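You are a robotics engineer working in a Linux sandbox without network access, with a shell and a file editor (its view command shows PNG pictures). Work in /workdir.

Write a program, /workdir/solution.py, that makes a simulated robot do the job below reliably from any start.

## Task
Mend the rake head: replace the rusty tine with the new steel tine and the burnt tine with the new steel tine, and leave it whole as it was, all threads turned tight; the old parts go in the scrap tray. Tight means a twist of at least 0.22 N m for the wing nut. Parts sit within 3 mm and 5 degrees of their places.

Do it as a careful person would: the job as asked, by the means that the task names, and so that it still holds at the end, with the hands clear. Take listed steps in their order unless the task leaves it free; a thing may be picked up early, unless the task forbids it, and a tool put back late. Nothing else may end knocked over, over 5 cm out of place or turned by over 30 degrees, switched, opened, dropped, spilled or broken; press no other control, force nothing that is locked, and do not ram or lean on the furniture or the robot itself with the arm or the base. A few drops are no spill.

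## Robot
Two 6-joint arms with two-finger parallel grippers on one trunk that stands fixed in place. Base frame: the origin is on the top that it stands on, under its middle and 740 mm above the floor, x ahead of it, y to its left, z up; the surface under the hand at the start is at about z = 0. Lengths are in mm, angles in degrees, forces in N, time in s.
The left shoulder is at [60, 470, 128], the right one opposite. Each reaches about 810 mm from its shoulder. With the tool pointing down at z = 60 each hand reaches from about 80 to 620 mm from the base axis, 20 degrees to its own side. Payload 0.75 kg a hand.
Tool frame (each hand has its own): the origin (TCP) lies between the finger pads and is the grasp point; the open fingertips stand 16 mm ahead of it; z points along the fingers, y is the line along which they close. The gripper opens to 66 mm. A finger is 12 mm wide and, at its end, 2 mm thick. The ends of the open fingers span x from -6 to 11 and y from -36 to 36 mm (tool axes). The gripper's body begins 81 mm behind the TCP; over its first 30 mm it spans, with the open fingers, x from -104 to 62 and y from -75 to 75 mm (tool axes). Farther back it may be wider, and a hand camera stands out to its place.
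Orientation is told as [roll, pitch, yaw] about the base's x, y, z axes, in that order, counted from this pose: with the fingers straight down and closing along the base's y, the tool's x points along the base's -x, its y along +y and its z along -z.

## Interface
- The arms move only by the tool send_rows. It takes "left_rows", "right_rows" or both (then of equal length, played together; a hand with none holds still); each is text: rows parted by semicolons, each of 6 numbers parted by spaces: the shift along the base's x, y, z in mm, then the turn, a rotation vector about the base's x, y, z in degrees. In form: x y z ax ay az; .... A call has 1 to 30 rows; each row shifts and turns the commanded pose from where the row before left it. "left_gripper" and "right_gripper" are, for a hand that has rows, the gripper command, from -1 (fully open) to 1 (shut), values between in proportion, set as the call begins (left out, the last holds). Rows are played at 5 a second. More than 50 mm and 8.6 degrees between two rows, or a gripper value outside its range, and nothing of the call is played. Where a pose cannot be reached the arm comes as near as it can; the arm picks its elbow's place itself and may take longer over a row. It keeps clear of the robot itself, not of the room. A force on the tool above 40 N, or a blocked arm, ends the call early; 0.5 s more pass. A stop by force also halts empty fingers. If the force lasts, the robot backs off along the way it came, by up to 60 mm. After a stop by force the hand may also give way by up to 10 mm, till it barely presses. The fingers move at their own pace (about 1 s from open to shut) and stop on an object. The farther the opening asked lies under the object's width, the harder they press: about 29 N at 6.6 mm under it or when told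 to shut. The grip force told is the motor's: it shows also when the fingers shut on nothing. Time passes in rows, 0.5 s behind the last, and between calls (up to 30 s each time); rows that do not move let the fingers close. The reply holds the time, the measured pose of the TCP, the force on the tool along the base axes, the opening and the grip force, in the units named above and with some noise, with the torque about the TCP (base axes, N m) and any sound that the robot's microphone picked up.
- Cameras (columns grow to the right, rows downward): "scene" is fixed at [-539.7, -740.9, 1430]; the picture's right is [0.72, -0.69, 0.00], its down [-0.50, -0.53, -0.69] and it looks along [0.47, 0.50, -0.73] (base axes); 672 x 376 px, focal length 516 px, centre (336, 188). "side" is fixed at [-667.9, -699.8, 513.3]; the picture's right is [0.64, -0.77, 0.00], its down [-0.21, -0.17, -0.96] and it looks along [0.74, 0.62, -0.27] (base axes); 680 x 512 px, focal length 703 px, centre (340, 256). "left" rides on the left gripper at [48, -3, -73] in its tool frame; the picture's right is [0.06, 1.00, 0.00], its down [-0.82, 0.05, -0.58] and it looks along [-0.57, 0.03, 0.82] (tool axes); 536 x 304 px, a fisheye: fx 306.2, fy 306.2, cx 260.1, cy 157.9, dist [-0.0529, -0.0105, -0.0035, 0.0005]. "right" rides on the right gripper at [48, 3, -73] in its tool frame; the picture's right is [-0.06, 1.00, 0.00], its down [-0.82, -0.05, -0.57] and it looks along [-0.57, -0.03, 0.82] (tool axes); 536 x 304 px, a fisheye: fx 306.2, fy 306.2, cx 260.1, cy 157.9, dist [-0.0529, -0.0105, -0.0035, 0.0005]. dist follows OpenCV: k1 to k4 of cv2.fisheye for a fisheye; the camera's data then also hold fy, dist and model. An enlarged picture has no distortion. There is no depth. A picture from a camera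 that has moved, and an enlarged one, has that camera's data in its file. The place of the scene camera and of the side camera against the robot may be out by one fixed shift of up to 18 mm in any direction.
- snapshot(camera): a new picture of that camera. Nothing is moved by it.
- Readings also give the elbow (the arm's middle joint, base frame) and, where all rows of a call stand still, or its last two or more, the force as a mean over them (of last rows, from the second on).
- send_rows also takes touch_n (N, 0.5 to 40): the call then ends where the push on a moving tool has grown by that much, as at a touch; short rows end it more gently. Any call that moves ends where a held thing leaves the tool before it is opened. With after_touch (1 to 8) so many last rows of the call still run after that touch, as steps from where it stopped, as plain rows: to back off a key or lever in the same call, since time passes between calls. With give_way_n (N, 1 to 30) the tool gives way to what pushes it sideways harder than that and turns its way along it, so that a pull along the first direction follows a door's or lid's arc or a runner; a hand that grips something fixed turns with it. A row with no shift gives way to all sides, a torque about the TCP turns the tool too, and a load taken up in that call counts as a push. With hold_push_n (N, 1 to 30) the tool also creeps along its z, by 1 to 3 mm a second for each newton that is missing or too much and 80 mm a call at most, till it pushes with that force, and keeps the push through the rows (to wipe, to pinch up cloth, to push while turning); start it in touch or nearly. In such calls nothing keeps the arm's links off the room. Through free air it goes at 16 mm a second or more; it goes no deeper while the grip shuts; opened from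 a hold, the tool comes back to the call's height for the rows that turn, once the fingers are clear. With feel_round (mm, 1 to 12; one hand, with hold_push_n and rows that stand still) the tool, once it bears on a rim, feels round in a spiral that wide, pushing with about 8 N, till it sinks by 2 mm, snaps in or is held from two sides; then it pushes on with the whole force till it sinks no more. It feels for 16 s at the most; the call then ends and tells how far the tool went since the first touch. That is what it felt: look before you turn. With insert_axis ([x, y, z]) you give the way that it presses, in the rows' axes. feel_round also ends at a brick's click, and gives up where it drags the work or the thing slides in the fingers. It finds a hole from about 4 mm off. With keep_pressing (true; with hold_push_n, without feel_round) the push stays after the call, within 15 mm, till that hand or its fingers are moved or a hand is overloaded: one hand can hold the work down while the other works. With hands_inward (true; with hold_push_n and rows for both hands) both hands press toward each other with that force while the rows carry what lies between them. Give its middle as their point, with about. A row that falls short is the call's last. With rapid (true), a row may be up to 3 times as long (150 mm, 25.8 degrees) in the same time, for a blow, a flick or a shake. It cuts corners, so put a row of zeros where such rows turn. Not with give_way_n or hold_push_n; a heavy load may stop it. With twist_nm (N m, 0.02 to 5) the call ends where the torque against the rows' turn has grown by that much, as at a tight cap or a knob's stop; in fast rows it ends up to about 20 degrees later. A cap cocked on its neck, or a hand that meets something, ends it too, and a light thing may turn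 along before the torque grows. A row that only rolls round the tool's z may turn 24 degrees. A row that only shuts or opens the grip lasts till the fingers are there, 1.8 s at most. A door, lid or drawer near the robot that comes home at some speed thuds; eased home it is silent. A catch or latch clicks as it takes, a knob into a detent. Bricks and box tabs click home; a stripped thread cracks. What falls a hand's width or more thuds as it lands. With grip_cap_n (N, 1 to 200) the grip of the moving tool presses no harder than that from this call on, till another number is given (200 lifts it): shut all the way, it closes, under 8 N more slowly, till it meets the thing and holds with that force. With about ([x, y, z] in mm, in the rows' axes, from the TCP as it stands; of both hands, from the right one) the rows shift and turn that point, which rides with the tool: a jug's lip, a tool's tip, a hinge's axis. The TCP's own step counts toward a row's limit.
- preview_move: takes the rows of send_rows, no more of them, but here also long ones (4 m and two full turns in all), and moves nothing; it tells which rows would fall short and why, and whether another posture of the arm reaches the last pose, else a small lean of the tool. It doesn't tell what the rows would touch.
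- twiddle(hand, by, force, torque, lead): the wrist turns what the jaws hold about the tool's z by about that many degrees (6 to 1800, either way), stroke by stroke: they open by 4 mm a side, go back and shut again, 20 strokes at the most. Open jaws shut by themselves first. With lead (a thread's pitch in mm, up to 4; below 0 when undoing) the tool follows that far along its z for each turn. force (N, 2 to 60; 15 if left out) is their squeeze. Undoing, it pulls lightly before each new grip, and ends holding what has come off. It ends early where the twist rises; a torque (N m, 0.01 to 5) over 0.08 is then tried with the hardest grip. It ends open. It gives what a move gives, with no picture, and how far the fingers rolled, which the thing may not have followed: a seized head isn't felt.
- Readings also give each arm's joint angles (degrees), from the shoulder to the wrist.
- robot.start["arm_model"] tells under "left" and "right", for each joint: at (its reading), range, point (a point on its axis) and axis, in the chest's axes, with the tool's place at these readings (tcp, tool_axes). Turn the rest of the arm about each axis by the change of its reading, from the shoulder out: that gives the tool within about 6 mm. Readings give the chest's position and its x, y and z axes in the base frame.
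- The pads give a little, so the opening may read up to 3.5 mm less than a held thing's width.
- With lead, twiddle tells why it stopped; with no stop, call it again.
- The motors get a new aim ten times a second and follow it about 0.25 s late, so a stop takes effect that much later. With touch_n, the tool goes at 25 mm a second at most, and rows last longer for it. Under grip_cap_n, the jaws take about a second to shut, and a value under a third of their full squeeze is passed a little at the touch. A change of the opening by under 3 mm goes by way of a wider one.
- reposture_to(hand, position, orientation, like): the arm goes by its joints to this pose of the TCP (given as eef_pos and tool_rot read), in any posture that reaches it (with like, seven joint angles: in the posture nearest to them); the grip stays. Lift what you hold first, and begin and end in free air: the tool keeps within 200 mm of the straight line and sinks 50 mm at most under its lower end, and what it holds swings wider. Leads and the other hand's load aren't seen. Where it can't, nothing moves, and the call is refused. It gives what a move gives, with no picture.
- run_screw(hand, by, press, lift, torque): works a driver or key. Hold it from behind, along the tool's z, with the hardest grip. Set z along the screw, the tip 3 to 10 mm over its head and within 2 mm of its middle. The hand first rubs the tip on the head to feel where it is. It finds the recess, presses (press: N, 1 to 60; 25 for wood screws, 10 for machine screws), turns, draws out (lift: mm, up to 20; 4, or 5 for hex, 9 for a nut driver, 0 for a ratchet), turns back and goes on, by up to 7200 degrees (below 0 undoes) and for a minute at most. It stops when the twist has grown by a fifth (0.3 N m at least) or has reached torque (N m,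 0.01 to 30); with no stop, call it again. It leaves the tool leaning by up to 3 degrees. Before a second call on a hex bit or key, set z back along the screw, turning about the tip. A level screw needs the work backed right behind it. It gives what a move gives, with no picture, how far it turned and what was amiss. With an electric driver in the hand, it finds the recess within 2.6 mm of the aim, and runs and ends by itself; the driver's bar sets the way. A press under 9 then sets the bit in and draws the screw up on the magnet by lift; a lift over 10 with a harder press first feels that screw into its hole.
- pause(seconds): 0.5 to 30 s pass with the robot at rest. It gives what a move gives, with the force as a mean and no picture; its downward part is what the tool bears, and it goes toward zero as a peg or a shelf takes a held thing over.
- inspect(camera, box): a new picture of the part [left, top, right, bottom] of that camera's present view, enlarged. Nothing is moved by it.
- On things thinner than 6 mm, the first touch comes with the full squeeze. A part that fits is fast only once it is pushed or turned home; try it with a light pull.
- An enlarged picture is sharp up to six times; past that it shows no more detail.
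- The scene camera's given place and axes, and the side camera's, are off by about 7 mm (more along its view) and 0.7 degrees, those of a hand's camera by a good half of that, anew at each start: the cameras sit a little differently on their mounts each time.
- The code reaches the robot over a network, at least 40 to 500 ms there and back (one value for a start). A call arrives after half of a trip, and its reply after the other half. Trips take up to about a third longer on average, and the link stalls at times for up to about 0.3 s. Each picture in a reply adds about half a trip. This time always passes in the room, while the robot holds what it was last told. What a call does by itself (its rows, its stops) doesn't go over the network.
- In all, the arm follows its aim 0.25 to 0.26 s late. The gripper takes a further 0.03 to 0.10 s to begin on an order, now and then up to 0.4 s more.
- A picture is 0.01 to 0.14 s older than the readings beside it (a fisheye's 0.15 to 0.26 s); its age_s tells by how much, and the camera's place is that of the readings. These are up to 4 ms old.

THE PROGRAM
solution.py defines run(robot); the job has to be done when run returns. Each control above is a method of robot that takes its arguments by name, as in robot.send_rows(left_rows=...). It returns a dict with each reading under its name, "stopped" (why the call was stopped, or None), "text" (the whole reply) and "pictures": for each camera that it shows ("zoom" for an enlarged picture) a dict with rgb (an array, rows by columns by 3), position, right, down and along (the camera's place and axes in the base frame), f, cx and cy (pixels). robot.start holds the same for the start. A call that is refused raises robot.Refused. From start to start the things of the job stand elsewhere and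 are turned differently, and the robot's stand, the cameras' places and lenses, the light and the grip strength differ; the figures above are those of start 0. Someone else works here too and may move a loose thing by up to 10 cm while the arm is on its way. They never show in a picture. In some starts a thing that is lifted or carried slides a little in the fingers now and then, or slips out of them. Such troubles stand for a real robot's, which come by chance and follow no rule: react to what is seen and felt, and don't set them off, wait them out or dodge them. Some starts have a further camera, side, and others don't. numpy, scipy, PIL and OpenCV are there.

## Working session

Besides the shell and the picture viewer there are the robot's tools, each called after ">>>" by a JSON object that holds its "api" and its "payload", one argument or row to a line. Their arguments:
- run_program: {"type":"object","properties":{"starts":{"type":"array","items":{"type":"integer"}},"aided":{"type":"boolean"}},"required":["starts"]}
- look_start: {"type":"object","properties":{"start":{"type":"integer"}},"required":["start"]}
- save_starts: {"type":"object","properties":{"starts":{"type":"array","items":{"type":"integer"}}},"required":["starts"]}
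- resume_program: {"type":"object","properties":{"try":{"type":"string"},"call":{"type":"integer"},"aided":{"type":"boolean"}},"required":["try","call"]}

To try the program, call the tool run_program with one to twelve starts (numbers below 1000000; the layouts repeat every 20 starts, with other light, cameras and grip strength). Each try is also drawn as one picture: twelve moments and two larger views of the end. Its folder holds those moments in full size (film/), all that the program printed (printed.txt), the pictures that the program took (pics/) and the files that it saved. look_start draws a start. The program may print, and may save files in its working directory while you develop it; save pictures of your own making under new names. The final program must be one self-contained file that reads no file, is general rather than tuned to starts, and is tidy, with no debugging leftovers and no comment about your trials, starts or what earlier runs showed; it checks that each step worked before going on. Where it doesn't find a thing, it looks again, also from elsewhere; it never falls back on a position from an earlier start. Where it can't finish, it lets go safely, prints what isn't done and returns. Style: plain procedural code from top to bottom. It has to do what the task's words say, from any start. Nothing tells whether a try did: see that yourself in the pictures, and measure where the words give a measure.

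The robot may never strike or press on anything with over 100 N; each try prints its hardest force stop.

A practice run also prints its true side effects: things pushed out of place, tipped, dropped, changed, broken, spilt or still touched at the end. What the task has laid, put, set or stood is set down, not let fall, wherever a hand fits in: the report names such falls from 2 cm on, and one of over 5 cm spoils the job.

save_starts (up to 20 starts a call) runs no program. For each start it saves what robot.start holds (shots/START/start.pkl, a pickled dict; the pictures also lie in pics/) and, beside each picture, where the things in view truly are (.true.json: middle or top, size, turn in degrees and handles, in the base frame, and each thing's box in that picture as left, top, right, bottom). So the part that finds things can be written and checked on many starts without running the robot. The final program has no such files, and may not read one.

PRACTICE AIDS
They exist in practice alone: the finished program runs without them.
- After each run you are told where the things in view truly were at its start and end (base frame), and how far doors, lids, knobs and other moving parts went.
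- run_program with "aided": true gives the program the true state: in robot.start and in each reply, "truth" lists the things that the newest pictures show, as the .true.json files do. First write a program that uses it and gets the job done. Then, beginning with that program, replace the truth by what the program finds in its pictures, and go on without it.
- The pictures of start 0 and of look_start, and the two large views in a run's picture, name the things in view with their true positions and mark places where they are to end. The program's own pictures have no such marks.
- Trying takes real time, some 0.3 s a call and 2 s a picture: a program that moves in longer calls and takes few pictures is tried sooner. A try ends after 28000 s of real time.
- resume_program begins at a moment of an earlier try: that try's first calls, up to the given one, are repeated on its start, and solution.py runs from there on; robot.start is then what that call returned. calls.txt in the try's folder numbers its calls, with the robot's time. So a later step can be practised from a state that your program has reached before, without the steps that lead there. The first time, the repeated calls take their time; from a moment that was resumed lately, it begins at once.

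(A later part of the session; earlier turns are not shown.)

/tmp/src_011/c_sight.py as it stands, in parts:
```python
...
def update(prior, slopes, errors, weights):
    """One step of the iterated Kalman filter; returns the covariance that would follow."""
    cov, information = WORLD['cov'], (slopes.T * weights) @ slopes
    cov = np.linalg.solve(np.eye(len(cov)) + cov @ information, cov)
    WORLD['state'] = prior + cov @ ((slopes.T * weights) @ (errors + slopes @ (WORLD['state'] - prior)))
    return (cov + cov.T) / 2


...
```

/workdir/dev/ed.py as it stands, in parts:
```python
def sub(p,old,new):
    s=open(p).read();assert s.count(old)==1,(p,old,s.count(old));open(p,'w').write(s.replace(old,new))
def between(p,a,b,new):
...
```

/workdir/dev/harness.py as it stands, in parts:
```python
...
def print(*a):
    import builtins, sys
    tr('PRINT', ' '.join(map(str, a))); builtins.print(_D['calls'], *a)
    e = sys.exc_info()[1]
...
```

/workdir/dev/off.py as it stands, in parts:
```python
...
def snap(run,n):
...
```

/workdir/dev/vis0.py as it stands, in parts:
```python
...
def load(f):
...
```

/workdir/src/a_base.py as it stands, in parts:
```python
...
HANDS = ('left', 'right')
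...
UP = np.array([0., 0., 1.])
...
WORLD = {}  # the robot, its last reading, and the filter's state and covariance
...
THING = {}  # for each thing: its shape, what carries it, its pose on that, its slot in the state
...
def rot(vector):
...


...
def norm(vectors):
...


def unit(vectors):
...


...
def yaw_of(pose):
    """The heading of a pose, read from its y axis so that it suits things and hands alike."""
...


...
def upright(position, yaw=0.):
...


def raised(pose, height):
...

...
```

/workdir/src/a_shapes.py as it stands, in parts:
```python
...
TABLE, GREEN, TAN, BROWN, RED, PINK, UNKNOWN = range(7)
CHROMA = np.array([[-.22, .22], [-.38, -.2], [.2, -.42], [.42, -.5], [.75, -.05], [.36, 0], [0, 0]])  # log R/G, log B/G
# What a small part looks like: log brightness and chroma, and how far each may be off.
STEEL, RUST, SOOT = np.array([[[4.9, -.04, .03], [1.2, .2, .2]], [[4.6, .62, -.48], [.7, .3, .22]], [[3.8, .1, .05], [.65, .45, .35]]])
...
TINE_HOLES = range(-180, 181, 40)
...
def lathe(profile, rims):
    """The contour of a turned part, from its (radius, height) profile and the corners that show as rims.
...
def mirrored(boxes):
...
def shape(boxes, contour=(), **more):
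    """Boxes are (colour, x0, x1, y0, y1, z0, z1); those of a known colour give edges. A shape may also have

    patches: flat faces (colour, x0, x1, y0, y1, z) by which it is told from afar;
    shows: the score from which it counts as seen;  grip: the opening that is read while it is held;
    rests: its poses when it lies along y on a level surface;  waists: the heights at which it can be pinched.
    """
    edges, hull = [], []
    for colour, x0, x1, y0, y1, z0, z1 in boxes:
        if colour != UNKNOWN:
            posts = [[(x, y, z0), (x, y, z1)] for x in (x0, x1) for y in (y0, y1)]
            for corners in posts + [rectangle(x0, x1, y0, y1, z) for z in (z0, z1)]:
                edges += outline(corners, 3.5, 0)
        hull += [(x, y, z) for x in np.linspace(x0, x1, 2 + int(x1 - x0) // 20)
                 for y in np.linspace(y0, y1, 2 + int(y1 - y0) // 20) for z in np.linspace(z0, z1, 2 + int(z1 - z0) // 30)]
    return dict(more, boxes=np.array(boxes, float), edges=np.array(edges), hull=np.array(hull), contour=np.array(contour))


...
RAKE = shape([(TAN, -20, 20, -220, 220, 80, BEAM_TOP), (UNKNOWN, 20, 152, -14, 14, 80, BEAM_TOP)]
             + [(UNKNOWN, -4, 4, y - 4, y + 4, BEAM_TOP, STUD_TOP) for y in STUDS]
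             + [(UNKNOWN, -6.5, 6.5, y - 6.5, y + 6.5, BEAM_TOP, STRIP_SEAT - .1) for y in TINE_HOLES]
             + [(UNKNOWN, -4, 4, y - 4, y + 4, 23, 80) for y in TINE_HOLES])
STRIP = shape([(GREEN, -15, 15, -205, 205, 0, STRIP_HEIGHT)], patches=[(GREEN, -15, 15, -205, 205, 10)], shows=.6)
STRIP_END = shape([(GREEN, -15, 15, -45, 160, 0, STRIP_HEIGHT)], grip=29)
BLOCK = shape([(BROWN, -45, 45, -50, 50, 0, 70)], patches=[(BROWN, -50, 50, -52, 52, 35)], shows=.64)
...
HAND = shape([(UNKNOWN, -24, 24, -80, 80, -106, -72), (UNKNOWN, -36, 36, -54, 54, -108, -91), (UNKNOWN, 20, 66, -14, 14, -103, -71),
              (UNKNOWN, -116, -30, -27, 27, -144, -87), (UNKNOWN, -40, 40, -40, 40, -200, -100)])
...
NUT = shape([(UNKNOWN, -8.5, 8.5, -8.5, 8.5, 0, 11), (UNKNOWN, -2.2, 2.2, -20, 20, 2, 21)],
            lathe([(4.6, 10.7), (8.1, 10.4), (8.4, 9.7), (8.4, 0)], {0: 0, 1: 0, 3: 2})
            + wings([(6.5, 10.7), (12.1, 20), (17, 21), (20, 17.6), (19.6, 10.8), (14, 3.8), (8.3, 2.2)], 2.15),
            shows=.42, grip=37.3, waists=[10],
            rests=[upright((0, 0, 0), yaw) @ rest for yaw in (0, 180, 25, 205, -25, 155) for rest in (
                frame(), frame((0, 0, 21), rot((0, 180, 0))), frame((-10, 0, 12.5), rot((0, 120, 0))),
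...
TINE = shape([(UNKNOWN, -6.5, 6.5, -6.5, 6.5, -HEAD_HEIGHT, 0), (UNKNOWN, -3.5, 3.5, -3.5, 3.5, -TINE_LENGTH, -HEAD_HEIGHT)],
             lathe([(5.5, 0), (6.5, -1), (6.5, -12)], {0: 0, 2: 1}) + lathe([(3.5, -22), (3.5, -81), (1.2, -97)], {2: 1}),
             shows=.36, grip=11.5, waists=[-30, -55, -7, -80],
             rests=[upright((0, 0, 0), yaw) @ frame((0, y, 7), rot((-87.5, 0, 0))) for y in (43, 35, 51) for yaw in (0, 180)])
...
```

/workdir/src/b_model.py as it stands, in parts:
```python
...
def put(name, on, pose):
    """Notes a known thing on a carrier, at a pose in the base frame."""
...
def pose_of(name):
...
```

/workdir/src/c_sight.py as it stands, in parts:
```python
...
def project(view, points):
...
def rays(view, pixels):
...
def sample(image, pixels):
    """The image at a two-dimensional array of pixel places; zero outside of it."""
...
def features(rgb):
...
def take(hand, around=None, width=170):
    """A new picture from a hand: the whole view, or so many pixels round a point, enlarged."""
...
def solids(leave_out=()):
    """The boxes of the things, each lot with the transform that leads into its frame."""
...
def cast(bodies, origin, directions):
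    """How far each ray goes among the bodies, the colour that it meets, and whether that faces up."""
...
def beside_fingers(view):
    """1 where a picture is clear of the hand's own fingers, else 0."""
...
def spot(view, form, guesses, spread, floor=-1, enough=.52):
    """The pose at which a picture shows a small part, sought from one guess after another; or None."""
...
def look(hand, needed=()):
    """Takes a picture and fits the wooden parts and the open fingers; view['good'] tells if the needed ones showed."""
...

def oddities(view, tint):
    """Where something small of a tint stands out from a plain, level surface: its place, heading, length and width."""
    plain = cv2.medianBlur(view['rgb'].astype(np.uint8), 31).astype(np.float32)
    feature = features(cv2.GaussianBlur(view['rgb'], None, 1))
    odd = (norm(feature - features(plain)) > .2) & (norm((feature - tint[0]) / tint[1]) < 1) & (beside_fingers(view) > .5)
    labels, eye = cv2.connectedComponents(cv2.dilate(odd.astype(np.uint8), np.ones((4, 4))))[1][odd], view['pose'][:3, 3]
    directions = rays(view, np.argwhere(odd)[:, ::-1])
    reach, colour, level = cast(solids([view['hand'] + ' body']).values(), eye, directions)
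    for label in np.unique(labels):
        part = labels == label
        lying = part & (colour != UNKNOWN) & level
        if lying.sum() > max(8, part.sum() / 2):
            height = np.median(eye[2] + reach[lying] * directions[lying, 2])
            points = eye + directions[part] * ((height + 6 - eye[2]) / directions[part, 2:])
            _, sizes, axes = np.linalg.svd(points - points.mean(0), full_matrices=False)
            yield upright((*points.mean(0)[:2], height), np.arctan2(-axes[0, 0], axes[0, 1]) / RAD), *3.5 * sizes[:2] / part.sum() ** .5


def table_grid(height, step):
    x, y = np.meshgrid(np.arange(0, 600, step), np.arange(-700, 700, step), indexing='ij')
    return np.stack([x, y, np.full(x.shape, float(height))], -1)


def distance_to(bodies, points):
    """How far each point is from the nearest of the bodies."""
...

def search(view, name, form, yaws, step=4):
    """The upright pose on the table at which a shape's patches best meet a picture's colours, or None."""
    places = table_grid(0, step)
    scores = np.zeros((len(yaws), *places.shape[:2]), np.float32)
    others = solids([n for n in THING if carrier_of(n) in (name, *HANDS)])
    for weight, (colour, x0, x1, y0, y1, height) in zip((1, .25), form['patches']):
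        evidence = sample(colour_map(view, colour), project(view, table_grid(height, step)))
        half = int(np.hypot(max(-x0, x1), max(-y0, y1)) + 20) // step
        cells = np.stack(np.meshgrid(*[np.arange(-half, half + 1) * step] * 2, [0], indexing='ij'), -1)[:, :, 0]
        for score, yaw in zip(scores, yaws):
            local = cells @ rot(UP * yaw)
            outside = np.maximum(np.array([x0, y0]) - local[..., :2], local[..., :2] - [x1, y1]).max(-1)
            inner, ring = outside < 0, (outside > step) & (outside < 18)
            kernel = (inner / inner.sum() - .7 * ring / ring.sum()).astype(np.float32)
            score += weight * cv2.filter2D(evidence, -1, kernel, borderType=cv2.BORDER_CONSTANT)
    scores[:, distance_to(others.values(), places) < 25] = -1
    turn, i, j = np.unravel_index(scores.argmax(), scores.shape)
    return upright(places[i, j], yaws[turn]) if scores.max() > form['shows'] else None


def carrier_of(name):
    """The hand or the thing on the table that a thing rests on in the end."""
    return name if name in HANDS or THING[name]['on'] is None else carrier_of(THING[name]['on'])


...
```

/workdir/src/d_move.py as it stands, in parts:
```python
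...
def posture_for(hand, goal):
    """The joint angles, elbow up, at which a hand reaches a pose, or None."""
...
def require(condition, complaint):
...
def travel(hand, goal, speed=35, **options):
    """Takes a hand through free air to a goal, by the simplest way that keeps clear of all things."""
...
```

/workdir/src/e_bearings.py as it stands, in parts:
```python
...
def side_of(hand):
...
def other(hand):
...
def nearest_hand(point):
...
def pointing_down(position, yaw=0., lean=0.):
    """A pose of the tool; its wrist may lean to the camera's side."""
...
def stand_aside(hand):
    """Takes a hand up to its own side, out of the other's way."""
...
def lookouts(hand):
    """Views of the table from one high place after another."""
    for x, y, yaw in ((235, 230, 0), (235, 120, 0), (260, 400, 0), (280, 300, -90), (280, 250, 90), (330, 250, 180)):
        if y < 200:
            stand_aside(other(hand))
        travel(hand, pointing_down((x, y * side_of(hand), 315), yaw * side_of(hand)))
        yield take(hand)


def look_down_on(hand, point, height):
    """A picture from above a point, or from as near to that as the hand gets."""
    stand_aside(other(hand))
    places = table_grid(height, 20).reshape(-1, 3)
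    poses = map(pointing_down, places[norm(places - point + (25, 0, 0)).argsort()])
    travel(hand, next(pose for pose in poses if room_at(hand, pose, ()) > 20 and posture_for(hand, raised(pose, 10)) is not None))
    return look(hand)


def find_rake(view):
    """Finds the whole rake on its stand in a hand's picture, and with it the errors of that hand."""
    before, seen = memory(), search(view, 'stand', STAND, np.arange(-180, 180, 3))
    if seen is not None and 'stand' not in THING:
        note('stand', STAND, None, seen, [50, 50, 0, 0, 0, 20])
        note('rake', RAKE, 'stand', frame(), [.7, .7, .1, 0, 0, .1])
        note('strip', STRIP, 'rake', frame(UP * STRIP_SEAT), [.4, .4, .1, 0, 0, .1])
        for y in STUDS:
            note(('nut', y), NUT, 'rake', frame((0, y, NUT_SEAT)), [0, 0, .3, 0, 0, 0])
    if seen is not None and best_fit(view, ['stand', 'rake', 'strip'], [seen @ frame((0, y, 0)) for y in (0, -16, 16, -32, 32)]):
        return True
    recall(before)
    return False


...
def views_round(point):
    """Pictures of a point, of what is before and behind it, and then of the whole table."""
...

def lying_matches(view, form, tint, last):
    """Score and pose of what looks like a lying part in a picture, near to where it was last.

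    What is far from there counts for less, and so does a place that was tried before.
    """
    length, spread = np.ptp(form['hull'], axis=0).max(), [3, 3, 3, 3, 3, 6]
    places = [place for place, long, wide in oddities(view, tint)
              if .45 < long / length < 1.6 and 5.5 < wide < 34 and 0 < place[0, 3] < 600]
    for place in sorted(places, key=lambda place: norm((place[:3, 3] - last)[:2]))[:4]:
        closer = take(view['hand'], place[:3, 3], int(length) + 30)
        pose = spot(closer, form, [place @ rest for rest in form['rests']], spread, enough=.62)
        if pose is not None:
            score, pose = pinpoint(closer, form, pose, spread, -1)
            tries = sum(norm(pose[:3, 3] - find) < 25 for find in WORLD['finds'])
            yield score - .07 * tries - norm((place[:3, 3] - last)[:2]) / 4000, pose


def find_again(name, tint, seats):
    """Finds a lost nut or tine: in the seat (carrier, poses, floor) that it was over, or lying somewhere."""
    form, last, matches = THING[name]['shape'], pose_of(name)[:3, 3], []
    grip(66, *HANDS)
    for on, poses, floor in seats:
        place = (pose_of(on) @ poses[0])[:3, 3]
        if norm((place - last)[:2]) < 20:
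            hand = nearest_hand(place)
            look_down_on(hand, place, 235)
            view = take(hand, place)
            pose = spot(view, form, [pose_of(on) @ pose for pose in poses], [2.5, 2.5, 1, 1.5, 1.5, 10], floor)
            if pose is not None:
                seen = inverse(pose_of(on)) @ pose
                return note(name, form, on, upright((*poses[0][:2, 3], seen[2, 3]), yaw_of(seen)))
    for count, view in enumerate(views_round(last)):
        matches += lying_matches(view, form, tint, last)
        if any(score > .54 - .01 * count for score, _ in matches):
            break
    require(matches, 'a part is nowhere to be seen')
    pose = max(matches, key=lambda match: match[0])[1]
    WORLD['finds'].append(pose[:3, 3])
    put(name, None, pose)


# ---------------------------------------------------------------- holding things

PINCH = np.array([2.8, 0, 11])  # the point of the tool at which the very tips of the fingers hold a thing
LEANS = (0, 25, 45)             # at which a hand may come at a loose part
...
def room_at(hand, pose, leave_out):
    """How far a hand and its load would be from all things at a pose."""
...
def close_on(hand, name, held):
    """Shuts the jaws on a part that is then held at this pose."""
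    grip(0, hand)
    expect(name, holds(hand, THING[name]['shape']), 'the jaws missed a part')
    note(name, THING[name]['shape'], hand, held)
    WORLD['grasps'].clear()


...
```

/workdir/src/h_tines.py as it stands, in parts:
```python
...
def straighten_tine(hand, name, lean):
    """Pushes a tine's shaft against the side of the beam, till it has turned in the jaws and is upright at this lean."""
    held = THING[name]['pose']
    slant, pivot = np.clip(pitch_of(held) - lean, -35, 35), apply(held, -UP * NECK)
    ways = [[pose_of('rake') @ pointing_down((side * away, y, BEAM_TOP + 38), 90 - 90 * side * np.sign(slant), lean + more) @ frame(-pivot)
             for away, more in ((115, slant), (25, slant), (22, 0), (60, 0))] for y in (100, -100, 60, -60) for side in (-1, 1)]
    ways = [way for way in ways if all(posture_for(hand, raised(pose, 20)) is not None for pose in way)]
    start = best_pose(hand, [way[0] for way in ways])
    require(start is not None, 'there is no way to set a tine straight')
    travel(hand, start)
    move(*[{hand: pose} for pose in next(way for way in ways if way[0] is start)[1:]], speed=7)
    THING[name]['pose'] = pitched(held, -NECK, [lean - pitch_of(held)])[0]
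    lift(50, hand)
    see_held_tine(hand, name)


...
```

```bash
cd /workdir/dev; cat t54.py; echo ------; cat t55.py; echo -----; cat t52.py; echo ----; cat x_fish.py; echo ----; cat off.py; cat ed.py; cat build.sh
```

```text
from t53 import *
import itertools
def tintness(rgb,k):
    l=np.log(rgb+10)
    return -l.max(-1) if k=='burnt tine' else 1.5*l[...,0]-l[...,1]-.5*l[...,2] if k=='rusty tine' else l.min(-1)
def kernels(foot,step,gap_,wide,wt):
    L,Wd=foot;half=int(np.hypot(L,Wd)+gap_+wide)//step+1
    cells=np.stack(np.meshgrid(*[np.arange(-half,half+1)*step]*2,[0],indexing='ij'),-1)[:,:,0];out=[]
    for yaw in range(0,180,6 if L>30 else 20):
        o=(np.abs(cells@rot(UP*yaw))[...,:2]-[Wd,L]).max(-1);inner=(.5-o/step).clip(0,1);ring=(o>gap_)&(o<gap_+wide)
        out.append((yaw,(inner/inner.sum()-wt*ring/ring.sum()).astype(np.float32)))
    return out
def evidence(w,k,sat=.3,size=21,tintlim=1.3,erode=5):
    rgb=cv2.GaussianBlur(w['rgb'].astype(np.float32),None,.8);tint=TINT[k]
    hat=cv2.morphologyEx(tintness(rgb,k),cv2.MORPH_TOPHAT,cv2.getStructuringElement(cv2.MORPH_ELLIPSE,(size,size)))
    return (hat/sat-.25).clip(0,1)*(norm((features(rgb)-tint[0])/tint[1])<tintlim)
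def peaks(w,k,level=4,step=2,wt=1.,erode=5,**kw):
    h=w['heights'].astype(np.float32);K=np.ones((erode,erode))
    flat=(cv2.dilate(h,K)-cv2.erode(h,K)<3)&(np.abs(h-level)<15)&w['clear']
    e=evidence(w,k,**kw);G=table_grid(level+6,step);px=project(w['view'],G)
    E=sample((e*flat).astype(np.float32),px)
    S=np.array([cv2.filter2D(E,-1,K,borderType=cv2.BORDER_CONSTANT) for y,K in KER[k=='wing nut',wt]]).max(0)
    S*=unit(w['view']['pose'][:3,3]-G)[...,2]>.62
    out=[]
    for _ in range(4):
        i,j=np.unravel_index(S.argmax(),S.shape);out.append((float(S[i,j]),G[i,j]));S[norm(G-G[i,j])<45]=0
    return out
KER={(n,wt):kernels((15,5) if n else (44,3),2,(9 if n else 5),8,wt) for n in(0,1) for wt in(1.,2.)}
if __name__=='__main__':
    R=[]
    for w in W[int(sys.argv[1])::2]:
        k=kind(w['name']);T=[np.array(t['centre']) for t in w['truth']];mine=truths(w);P=peaks(w,k,wt=2.)
        for t in mine:
            p=project(w['view'],t).astype(int)
            if (p>5).all() and (p<w['view']['size']-5).all() and w['clear'][p[1],p[0]] and -5<w['heights'][p[1],p[0]]<20:
                R.append(('T',k,w['run'],w['n'],max([0]+[s for s,g in P if norm((g-t)[:2])<30]),t,unit(w['view']['pose'][:3,3]-t)[2]))
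        R+=[('F',k,w['run'],w['n'],s,g,0) for s,g in P if all(norm((g-t)[:2])>45 for t in T)]
    pickle.dump(R,open('/tmp/r%s.pkl'%sys.argv[1],'wb'))
------
from t53 import *
R=pickle.load(open('/tmp/r0.pkl','rb'))+pickle.load(open('/tmp/r1.pkl','rb'));I={(w['run'],w['n']):w for w in W};ims=[];lab=[]
for k in TINT:
    print(k,len([w for w in W if kind(w['name'])==k]),'true',' '.join('%.2f(%s:%d,%.1f)'%(r[4],r[2][-3:],r[3],r[6]) for r in sorted([r for r in R if r[:2]==('T',k)],key=lambda r:r[4])))
    F=sorted([r for r in R if r[:2]==('F',k)],key=lambda r:-r[4]);print('   false',' '.join('%.2f'%r[4] for r in F[:30]))
    for r in F[:24 if k in('wing nut','steel tine') else 12]:
        w=I[r[2:4]];ims.append(cv2.resize(cv2.getRectSubPix(w['rgb'],(100,100),tuple(project(w['view'],r[5]).tolist())),None,fx=1.25,fy=1.25));lab.append('%.2f %s %d'%(r[4],r[2][-3:],r[3]))
sheet(ims,12,'a.png',lab)
-----
from off import *
import off,os
D=[d for d in pickle.load(open('/tmp/views.pkl','rb')) if not d['zoom'] and d['eye'][2]>250 and [n for n in d['lost'] if n!='strip']]
def surfaces(view):
    grid = np.stack(np.meshgrid(*[np.arange(.5, size, 2) for size in view['size']]), -1)
    directions, eye = rays(view, grid.reshape(-1, 2)), view['pose'][:3, 3]
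    bodies=list(solids([view['hand'] + ' body']).values())
    if 'block' in THING: bodies.append((inverse(pose_of('block')),np.array([(UNKNOWN,x-9,x+9,y-9,y+9,72,z+3) for x,y,z in BLOCK_HEADS],float)))
    reach, colour, level = cast(bodies, eye, directions)
    heights = np.where(level & (colour != UNKNOWN), eye[2] + reach.clip(max=999) * directions[:, 2], -99)
    return cv2.resize(heights.reshape(grid.shape[:2]).astype(np.float32), view['size'].tolist(), interpolation=cv2.INTER_NEAREST)
if __name__=='__main__':
  out=[]
  for d in D[int(sys.argv[1])::2]:
    v=snap(d['run'],d['n'])
    for h in HANDS: THING[h+' body']['shape']=HAND
    if 'stand' in THING: fit(v,[n for n in ('stand','rake','block','strip') if n in solids()])
    name=[n for n in d['lost'] if n!='strip'][-1]
    out.append(dict(d,view={k:v[k] for k in ('f','centre','dist','size','hand','pose')},rgb=v['rgb'].astype(np.uint8),heights=surfaces(v).astype(np.int16),clear=beside_fingers(v)>.5,name=name,last=pose_of(name)[:3,3],
      known={n:pose_of(n)[:3,3] for n in THING if n!=name and 'lost' not in THING[n]}))
  pickle.dump(out,open('/tmp/wide%s.pkl'%sys.argv[1],'wb'));print(len(out))
----

# ======================= recovery test (practice only) =======================
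def attempt(step, *arguments):
    for tries in range(6):
        if WORLD['reading']['clock'] > 1050: raise RuntimeError('time')
        try:
            if tries: regain_footing()
            return step(*arguments) or True
        except Exception as trouble: print('trouble:', str(trouble))
    print('GAVE UP', step.__name__)
    with suppress(Exception): empty_hands()
def _drop(name, rng):
    hand = whereabouts(name)
    stand_aside(other(hand))
    for _ in range(20):
        x, y = rng.uniform(-50, -8), side_of(hand) * rng.uniform(30, 170)
        z = 195 if THING[name]['shape'] is NUT else 215 if x > -35 else 170
        tool = best_pose(hand, [pointing_down(apply(pose_of('rake'), (x, y, z)), tine_yaw(hand) + f) for f in (0, 90)], clear=10)
        if tool is not None and room_at(hand, tool, ()) > 6: break
    travel(hand, tool); tr('TESTDROP', str(name), pose_of(hand), 'X %.0f Y %.0f' % (x, y))
    send({hand: [ARM[hand]['command']] * 2}, **jaws(opening_of(hand) + 14, hand))
    send({hand: [ARM[hand]['command']] * 2}, **jaws(0, hand))
    regain_footing()
def get_nut(nut):
    hand = nearest_hand(on_rake(nut[1], 0))
    find_nut(nut)
    if whereabouts(nut) == 'rake': unscrew(hand, nut)
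    if whereabouts(nut) == 'table': pick_up_nut([hand, other(hand)], nut)
    if not sits_true(nut):
        park_nut(whereabouts(nut), nut); pick_up_nut([hand], nut)
def get_tine(name):
    hand = nearest_hand(pose_of('block')[:3, 3])
    if name not in THING: choose_new_tine(hand, name)
    find_tine(name); fetch_tine(hand, name, 0); see_held_tine(hand, name)
    if pitch_of(THING[name]['pose']) > 22: straighten_tine(hand, name, lean_at(hand, 20) + 2)
def mend(to_do):
    rng = np.random.default_rng(int(abs(WORLD['robot'].start['left_eef_pos'][0] * 10 + WORLD['robot'].start['right_eef_pos'][1] * 1000)))
    attempt(survey)
    nuts = pose_of('rake')[1, 3] < 50 or pose_of('rake')[1, 3] > 125
    name, get = (('nut', -160 if pose_of('rake')[1, 3] < 50 else 160), get_nut) if nuts else ('first new tine', get_tine)
    for count in range(6):
        if not attempt(get, name) or WORLD['reading']['clock'] > 800 or count == 5: break
        _drop(name, rng)
    to_do.clear()
----
"offline helpers: load the program's parts and old pictures"
import sys,glob,json,pickle,types,time
for _f in sorted(glob.glob('/workdir/src/[a-y]*.py')): exec(compile(open(_f).read(),_f,'exec'))
np.set_printoptions(suppress=True,linewidth=200,precision=2)
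def loadpic(f):
    c=json.load(open(f[:-4]+'.json'));c['rgb']=cv2.imread(f)[...,::-1].copy();return c
def begin(st):
    s=pickle.load(open(f'/workdir/shots/{st}/start.pkl','rb'));set_up(types.SimpleNamespace(start=s,Refused=KeyError,reposture_to=lambda **k:s));return s
def oldpics(d):
    L=pickle.load(open(d+'/log.pkl','rb'));fs=[f for f in sorted(glob.glob(d+'/pics/*.png')) if '000_' not in f]
    E=[e for e in L if e['r']['pics']];assert len(E)==len(fs),(len(E),len(fs))
    return [(f,e['args'].get('camera'),e['last']) for f,e in zip(fs,E)]
def oldview(f,h,r):
    WORLD['reading']=r;set_read_pose(h,read_pose(r,h),np.array(r[h+'_joint angles'])[JOINTS]);return view_of(h,loadpic(f))
def ortho(v,T,z,half,step=.1,gain=1.3):
    g=np.arange(-half,half+1e-6,step);P=np.stack(np.broadcast_arrays(g[:,None],g[None,:],z),-1)
    im=(sample(v['rgb'],project(v,apply(T,P)))*gain).clip(0,255).astype(np.uint8).copy()
    for k in range(-int(half)//5*5,int(half)+1,5):
        i=int(round((k+half)/step))
        if 0<=i<len(g): im[i,::6]=(255,255,0) if k else (255,0,0);im[::6,i]=(255,255,0) if k else (255,0,0)
    return im
def overlay(v,sc=1,names=None):
    im=cv2.resize(v['rgb'].clip(0,255).astype(np.uint8),None,fx=sc,fy=sc,interpolation=cv2.INTER_CUBIC)
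    for n,(local,normal,seen,found,reach) in v.get('matches',{}).items():
        px=project(v,apply(pose_of(n),local));e=np.abs(((seen-px)*normal).sum(1))
        for p,f,ee in zip(px,found,e):
            q=np.round((p+.5)*sc-.5).astype(int)
            cv2.rectangle(im,tuple(q.tolist()),tuple((q+(sc>1 or v['dist'] is None)).tolist()),(0,255,0) if f and ee<1.5 else (255,255,0) if f else (255,0,0),-1)
    return im
def sheet(ims,cols,out,labels=None):
    h=max(i.shape[0] for i in ims);w=max(i.shape[1] for i in ims);W=np.zeros((h*((len(ims)+cols-1)//cols),w*cols,3),np.uint8)
    for k,i in enumerate(ims):
        i=i.copy()
        if labels: cv2.putText(i,str(labels[k]),(2,12),0,.42,(255,255,0),1,cv2.LINE_AA)
        W[k//cols*h:k//cols*h+i.shape[0],k%cols*w:k%cols*w+i.shape[1]]=i
    cv2.imwrite('/workdir/pics/'+out,W[...,::-1])
def contour_on(im,v,name,col=(255,255,0),sc=1):
    T=pose_of(name);c=THING[name]['shape']['contour'];P=apply(T,c[:,:3]);f=(c[:,6:9]@T[:3,:3].T*unit(v['pose'][:3,3]-P)).sum(1)
    for p in project(v,P[(f>c[:,9])&(f<c[:,10])]):
        q=np.round((p+.5)*sc-.5).astype(int);cv2.rectangle(im,tuple(q.tolist()),tuple((q+1).tolist()),col,-1)
    return im
def snap(run,n):
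    s=pickle.load(open(f'/workdir/runs/{run}/s{n:04d}.pkl','rb'));WORLD.update(s['world']);ARM.clear();ARM.update(s['arm']);THING.clear();THING.update(s['thing'])
    v=s['view'];v['rgb']=v['rgb'].astype(np.float32);return v
def show(items,cols=2,sc=.85,out='a.png'):
    ims=[cv2.imread('/workdir/runs/%s/v%04d.jpg'%(r,n))[...,::-1] for r,n in items]
    sheet([cv2.resize(i,None,fx=sc,fy=sc,interpolation=cv2.INTER_AREA) for i in ims],cols,out,['%s %d'%i for i in items])
def sub(p,old,new):
    s=open(p).read();assert s.count(old)==1,(p,old,s.count(old));open(p,'w').write(s.replace(old,new))
def between(p,a,b,new):
    s=open(p).read();assert s.count(a)==1,(a,s.count(a));i=s.index(a);j=s.index(b,i) if b else len(s);open(p,'w').write(s[:i]+new+s[j:])
S,M,C,D,E,F,G,H,Y=['/workdir/src/'+n+'.py' for n in 'a_shapes b_model c_sight d_move e_bearings f_nuts g_strip h_tines y_run'.split()]
#!/bin/bash
# build.sh final | build.sh dev [resume.pkl|-] [extra.py]
cd /workdir
cat src/[a-y]*.py > solution.py
if [ "$1" != final ]; then
  if [ -n "$2" ] && [ "$2" != - ]; then echo -e "\nRESUME = '$(realpath $2)'" >> solution.py; else echo -e "\nRESUME = None" >> solution.py; fi
  echo "TOP = '$(cat dev/top.txt)'.split()" >> solution.py
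  [ -n "$3" ] && cat $3 >> solution.py
  cat dev/harness.py >> solution.py
fi
python3 -m py_compile solution.py && wc -l solution.py
```

```bash
cd /workdir/dev; cat t53.py; cat > e60.py <<'EOF'
from ed import *
between(S,"# What a small part looks like","\nSTUDS =",'''
# What a small part looks like: its log brightness and chroma, how far each may be off,
# and the mixes of the log colours in all of which it stands out from what it lies on.
STEEL = (4.9, -.04, .03), (1.2, .2, .2), np.eye(3)
RUST = (4.6, .62, -.48), (.7, .3, .22), np.array([[1.5, -1, -.5]])
SOOT = (3.8, .1, .05), (.65, .45, .35), -np.eye(3)
''')
sub(S,"""    rests: its poses when it lies along y on a level surface;  waists: the heights at which it can be pinched.
""","""    rests: its poses when it lies along y on a level surface;  waists: the heights at which it can be pinched;
    footprint: half the width and length of the streak that it makes then, and how far its fringe goes.
""")
sub(S,"lathe([(4.6, 10.7), (8.1, 10.4), (8.4, 9.7), (8.4, 0)], {0: 0, 1: 0, 3: 2})","lathe([(4.6, 10.7), (8.1, 10.4), (8.4, 9.7), (8.4, 0), (4.6, 0)], {0: 0, 1: 0, 3: 'both', 4: 3})")
sub(S,"shows=.42, grip=37.3, waists=[10],","shows=.42, grip=37.3, waists=[10], footprint=(5, 15, 9),")
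sub(S,"shows=.36, grip=11.5, waists=[-30, -55, -7, -80],","shows=.36, grip=11.5, waists=[-30, -55, -7, -80], footprint=(3, 44, 5),")
sub(S,"""             + [(UNKNOWN, -4, 4, y - 4, y + 4, 23, 80) for y in TINE_HOLES])
""","""             + [(UNKNOWN, -4, 4, y - 4, y + 4, 23, 80) for y in TINE_HOLES]
             + mirrored([(UNKNOWN, x, x + 18, 118 - 1.15 * x, 144 - 1.15 * x, 89, 99) for x in range(20, 110, 18)]))
""")
between(C,"def oddities(","def table_grid(","")
sub(C,'''def search(view, name, form, yaws, step=4):
''','''def stencil(x0, x1, y0, y1, yaw, step, fringe, rim):
    """The weights that average a map of the table over a turned rectangle, and over a ring round that."""
    half = int(np.hypot(max(-x0, x1), max(-y0, y1)) + rim + 2) // step
    cells = np.stack(np.meshgrid(*[np.arange(-half, half + 1) * step] * 2, [0], indexing='ij'), -1)[:, :, 0]
    local = (cells @ rot(UP * yaw))[..., :2]
    outside = np.maximum(np.array([x0, y0]) - local, local - [x1, y1]).max(-1)
    return [(part / part.sum()).astype(np.float32) for part in (outside < 0, (outside > fringe) & (outside < rim))]


def averaged(evidence, weights):
    return cv2.filter2D(evidence, -1, weights, borderType=cv2.BORDER_CONSTANT)


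def search(view, name, form, yaws, step=4):
''')
between(C,"        half = int(np.hypot(max(-x0, x1), max(-y0, y1)) + 20) // step\n","    scores[:, distance_to(","""        for score, yaw in zip(scores, yaws):
            inner, ring = stencil(x0, x1, y0, y1, yaw, step, step, 18)
            score += weight * averaged(evidence, inner - .7 * ring)
""")
sub(C,'''def carrier_of(name):
''','''def standing_out(view, tint):
    """From 0 to 1, how clearly each pixel shows something small of a tint."""
    rgb, (mean, spread, mixes) = cv2.GaussianBlur(view['rgb'], None, .8), tint
    disc = cv2.getStructuringElement(cv2.MORPH_ELLIPSE, (27, 27))
    contrast = cv2.morphologyEx((np.log(rgb + 10) @ mixes.T).min(-1), cv2.MORPH_TOPHAT, disc)
    return ((contrast / .3 - .25).clip(0, 1) * (norm((features(rgb) - mean) / spread) < 1.3)).astype(np.float32)


def surfaces(view):
    """The height of the plain, level surface that each pixel should show, or -99."""
    grid = np.stack(np.meshgrid(*[np.arange(.5, size, 2) for size in view['size']]), -1)
    directions, eye, near = rays(view, grid.reshape(-1, 2)), view['pose'][:3, 3], np.ones((3, 3))
    reach, colour, level = cast(solids([view['hand'] + ' body']).values(), eye, directions)
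    heights = np.where(level & (colour != UNKNOWN), eye[2] + reach.clip(max=999) * directions[:, 2], -99).reshape(grid.shape[:2])
    heights[cv2.morphologyEx(heights, cv2.MORPH_GRADIENT, near) > 3] = -99
    return np.where(beside_fingers(view) > .5, cv2.resize(heights, view['size'].tolist(), interpolation=cv2.INTER_NEAREST), -99)


def streaks(view, form, tint):
    """Score and upright pose of the spots where something of a part's size and tint lies alone on a level surface."""
    evidence, heights, (wide, long, fringe) = standing_out(view, tint), surfaces(view), form['footprint']
    yaws = np.arange(0, 180, 270 // long)
    stencils = [stencil(-wide - .5, wide + .5, -long, long, yaw, 2, fringe, fringe + 8) for yaw in yaws]
    for level in (4, 70, 121):
        places = table_grid(level + 6, 2)
        pixels, there = project(view, places), np.abs(heights - level) < 15
        on_level, anywhere = sample(evidence * there, pixels), sample(evidence, pixels)
        scores = np.array([averaged(on_level, inner) - 2 * averaged(anywhere, ring) for inner, ring in stencils])
        best = scores.max(0) * (unit(view['pose'][:3, 3] - places)[..., 2] > .62)
        while best.max() > .3:
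            peak = np.unravel_index(best.argmax(), best.shape)
            beside = norm(np.stack(np.indices(heights.shape)[::-1], -1) - pixels[peak])
            height = np.median(heights[there & (beside < beside[there].min() + 8)])
            yield best[peak], upright((*places[peak][:2], height), yaws[scores[:, peak[0], peak[1]].argmax()])
            best[norm(places - places[peak]) < 45] = 0


def carrier_of(name):
''')
EOF
python3 e60.py && cat > t56.py <<'EOF'
from off import *
import off
W=pickle.load(open('/tmp/wide%s.pkl'%sys.argv[1],'rb'))
def kind(n): return 'wing nut' if isinstance(n,tuple) else n if n in('rusty tine','burnt tine') else 'steel tine'
TINT={'wing nut':STEEL,'steel tine':STEEL,'rusty tine':RUST,'burnt tine':SOOT}
R=[]
for w in W[::int(sys.argv[2])]:
    v=snap(w['run'],w['n']);v['pose']=w['view']['pose']
    if 'rake' in THING: THING['rake']['shape']=RAKE
    for h in HANDS: THING[h+' body']['shape']=HAND
    k=kind(w['name']);t=time.time()
    P=list(streaks(v,NUT if k=='wing nut' else TINE,TINT[k]))
    R.append((w['run'],w['n'],k,P,time.time()-t))
pickle.dump(R,open('/tmp/r%s.pkl'%sys.argv[1],'wb'));print(np.mean([r[4] for r in R]))
EOF
time (OMP_NUM_THREADS=1 python3 t56.py 0 20)
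```

```text
from off import *
W=pickle.load(open('/tmp/wide0.pkl','rb'))+pickle.load(open('/tmp/wide1.pkl','rb'))
W.sort(key=lambda w:(w['run'],w['n']))
def kind(n): return 'wing nut' if n[0]=='nut' else n if n in('rusty tine','burnt tine') else 'steel tine'
TINT={'wing nut':STEEL,'steel tine':STEEL,'rusty tine':RUST,'burnt tine':SOOT}
def view_(w): return dict(w['view'],rgb=w['rgb'].astype(np.float32))
def truths(w):
    k=kind(w['name']);return [np.array(t['centre']) for t in w['truth'] if t['name']==k and all(norm(np.array(t['centre'])[:2]-p[:2])>15 for n,p in w['known'].items() if n[0]=='nut')]
def evid(w,k):
    v=view_(w);tint=TINT[k]
    plain = features(cv2.medianBlur(w['rgb'], 31).astype(np.float32))
    feature = features(cv2.GaussianBlur(v['rgb'], None, .8))
    odd = (norm(feature - plain) > .2) & (norm((feature - tint[0]) / tint[1]) < 1)
    return odd,plain,feature
if __name__=='__main__':
    ims=[];lab=[];seen={}
    for w in W:
        for t in truths(w):
            key=(w['run'],tuple((t//10).tolist()));p=project(w['view'],t)
            if (p<12).any() or (p>w['view']['size']-12).any(): continue
            seen[key]=seen.get(key,0)+1
            if seen[key]>2: continue
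            odd,_,_=evid(w,kind(w['name']));c=lambda im:cv2.resize(cv2.getRectSubPix(im,(100,100),tuple(p.tolist())),None,fx=1.25,fy=1.25)
            m=np.dstack([odd*255,odd*255*(w['heights']>-50),(w['heights']>-50)*90*w['clear']]).astype(np.uint8)
            ims.append(np.hstack([c(w['rgb']),c(m)]));lab.append('%s %d %s'%(w['run'][-3:],w['n'],kind(w['name'])[:5]))
    print(len(ims));sheet(ims[:48],6,'a.png',lab)
3.8363403933388844
real	0m27.822s
user	0m26.111s
sys	0m1.663s
```

```bash
cd /workdir/dev; export OMP_NUM_THREADS=1; (python3 t56.py 0 1 > /tmp/o0.txt 2>&1 &) ; (python3 t56.py 1 1 > /tmp/o1.txt 2>&1 &); sleep 5; cat > e61.py <<'EOF'
from ed import *
between(E,"def look_down_on(","def find_rake(",'''def look_down_on(hand, point, height, yaw=0):
    """A picture from above a point, or from as near to that as the hand gets."""
    stand_aside(other(hand))
    places = table_grid(height, 20).reshape(-1, 3)
    poses = (pointing_down(place, yaw) for place in places[norm(places - point + rot(UP * yaw) @ (25, 0, 0)).argsort()])
    travel(hand, next(pose for pose in poses if room_at(hand, pose, ()) > 20 and posture_for(hand, raised(pose, 10)) is not None))
    return look(hand)


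''')
sub(E,"""        if y < 200:
            stand_aside(other(hand))
        travel(hand, pointing_down((x, y * side_of(hand), 315), yaw * side_of(hand)))
""","""        if y < 200 or pose_of(other(hand))[1, 3] * side_of(hand) > -70 or pose_of(other(hand))[2, 3] < 270:
            stand_aside(other(hand))
        travel(hand, pointing_down((x, y * side_of(hand), 315), yaw * side_of(hand)))
""")
between(E,"def lying_matches(","def find_again(",'''def examine(point, yaw, form, tint):
    """The pose of a part that lies near a point, as a picture from right above shows it; or None."""
    hand = nearest_hand(point)
    view = look_down_on(hand, point - rot(UP * yaw) @ (25, 0, 0), max(220, point[2] + 130), yaw)
    for score, place in streaks(view, form, tint):
        if score > .42 and norm(place[:3, 3] - point) < 50:
            closer = take(hand, place[:3, 3], 3 * form['footprint'][1] + 30)
            pose = spot(closer, form, [place @ rest for rest in form['rests']], [3, 3, 3, 3, 3, 6], enough=1)
            if pose is not None:
                return pose
    return None


def leads(form, tint, last):
    """Points at which a lost part may lie, with the heading from which each shows: first where it was, then what pictures hint at."""
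    if last[2] < 40:
        yield last * [1, 1, 0], 0
    for view in views_round(last):
        yaw = yaw_of(pose_of(view['hand']))
        hints = [(score - norm((place[:3, 3] - last)[:2]) / 1000, place[:3, 3]) for score, place in streaks(view, form, tint)]
        for score, point in sorted(hints, key=lambda hint: -hint[0])[:3]:
            if score > .2:
                yield point, yaw


''')
between(E,"    for count, view in enumerate(views_round(last)):\n","\n\n# ---------------------------------------------------------------- holding things",'''    for point, yaw in leads(form, tint, last):
        if all(norm(point - other) > 25 for other in examined):
            examined.append(point)
            pose = examine(point, yaw, form, tint)
            if pose is not None and sum(norm(pose[:3, 3] - find) < 25 for find in WORLD['finds']) < 4:
                WORLD['finds'].append(pose[:3, 3])
                return put(name, None, pose)
    require(False, 'a part is nowhere to be seen')
''')
sub(E,"    form, last, matches = THING[name]['shape'], pose_of(name)[:3, 3], []\n","    form, last, examined = THING[name]['shape'], pose_of(name)[:3, 3], []\n")
sub(E,"""    WORLD['grasps'].clear()
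""","""    WORLD.update(finds=[], grasps=[])
""")
sub(H,"""             for away, more in ((115, slant), (25, slant), (22, 0), (60, 0))] for y in (100, -100, 60, -60) for side in (-1, 1)]
""","""             for away, more in ((115, slant), (25, slant), (19, 0), (60, 0))]
            for side, across in ((-1, 100), (-1, 60), (1, 140)) for y in (across, -across)]
""")
EOF
echo written
```

```text
written
```

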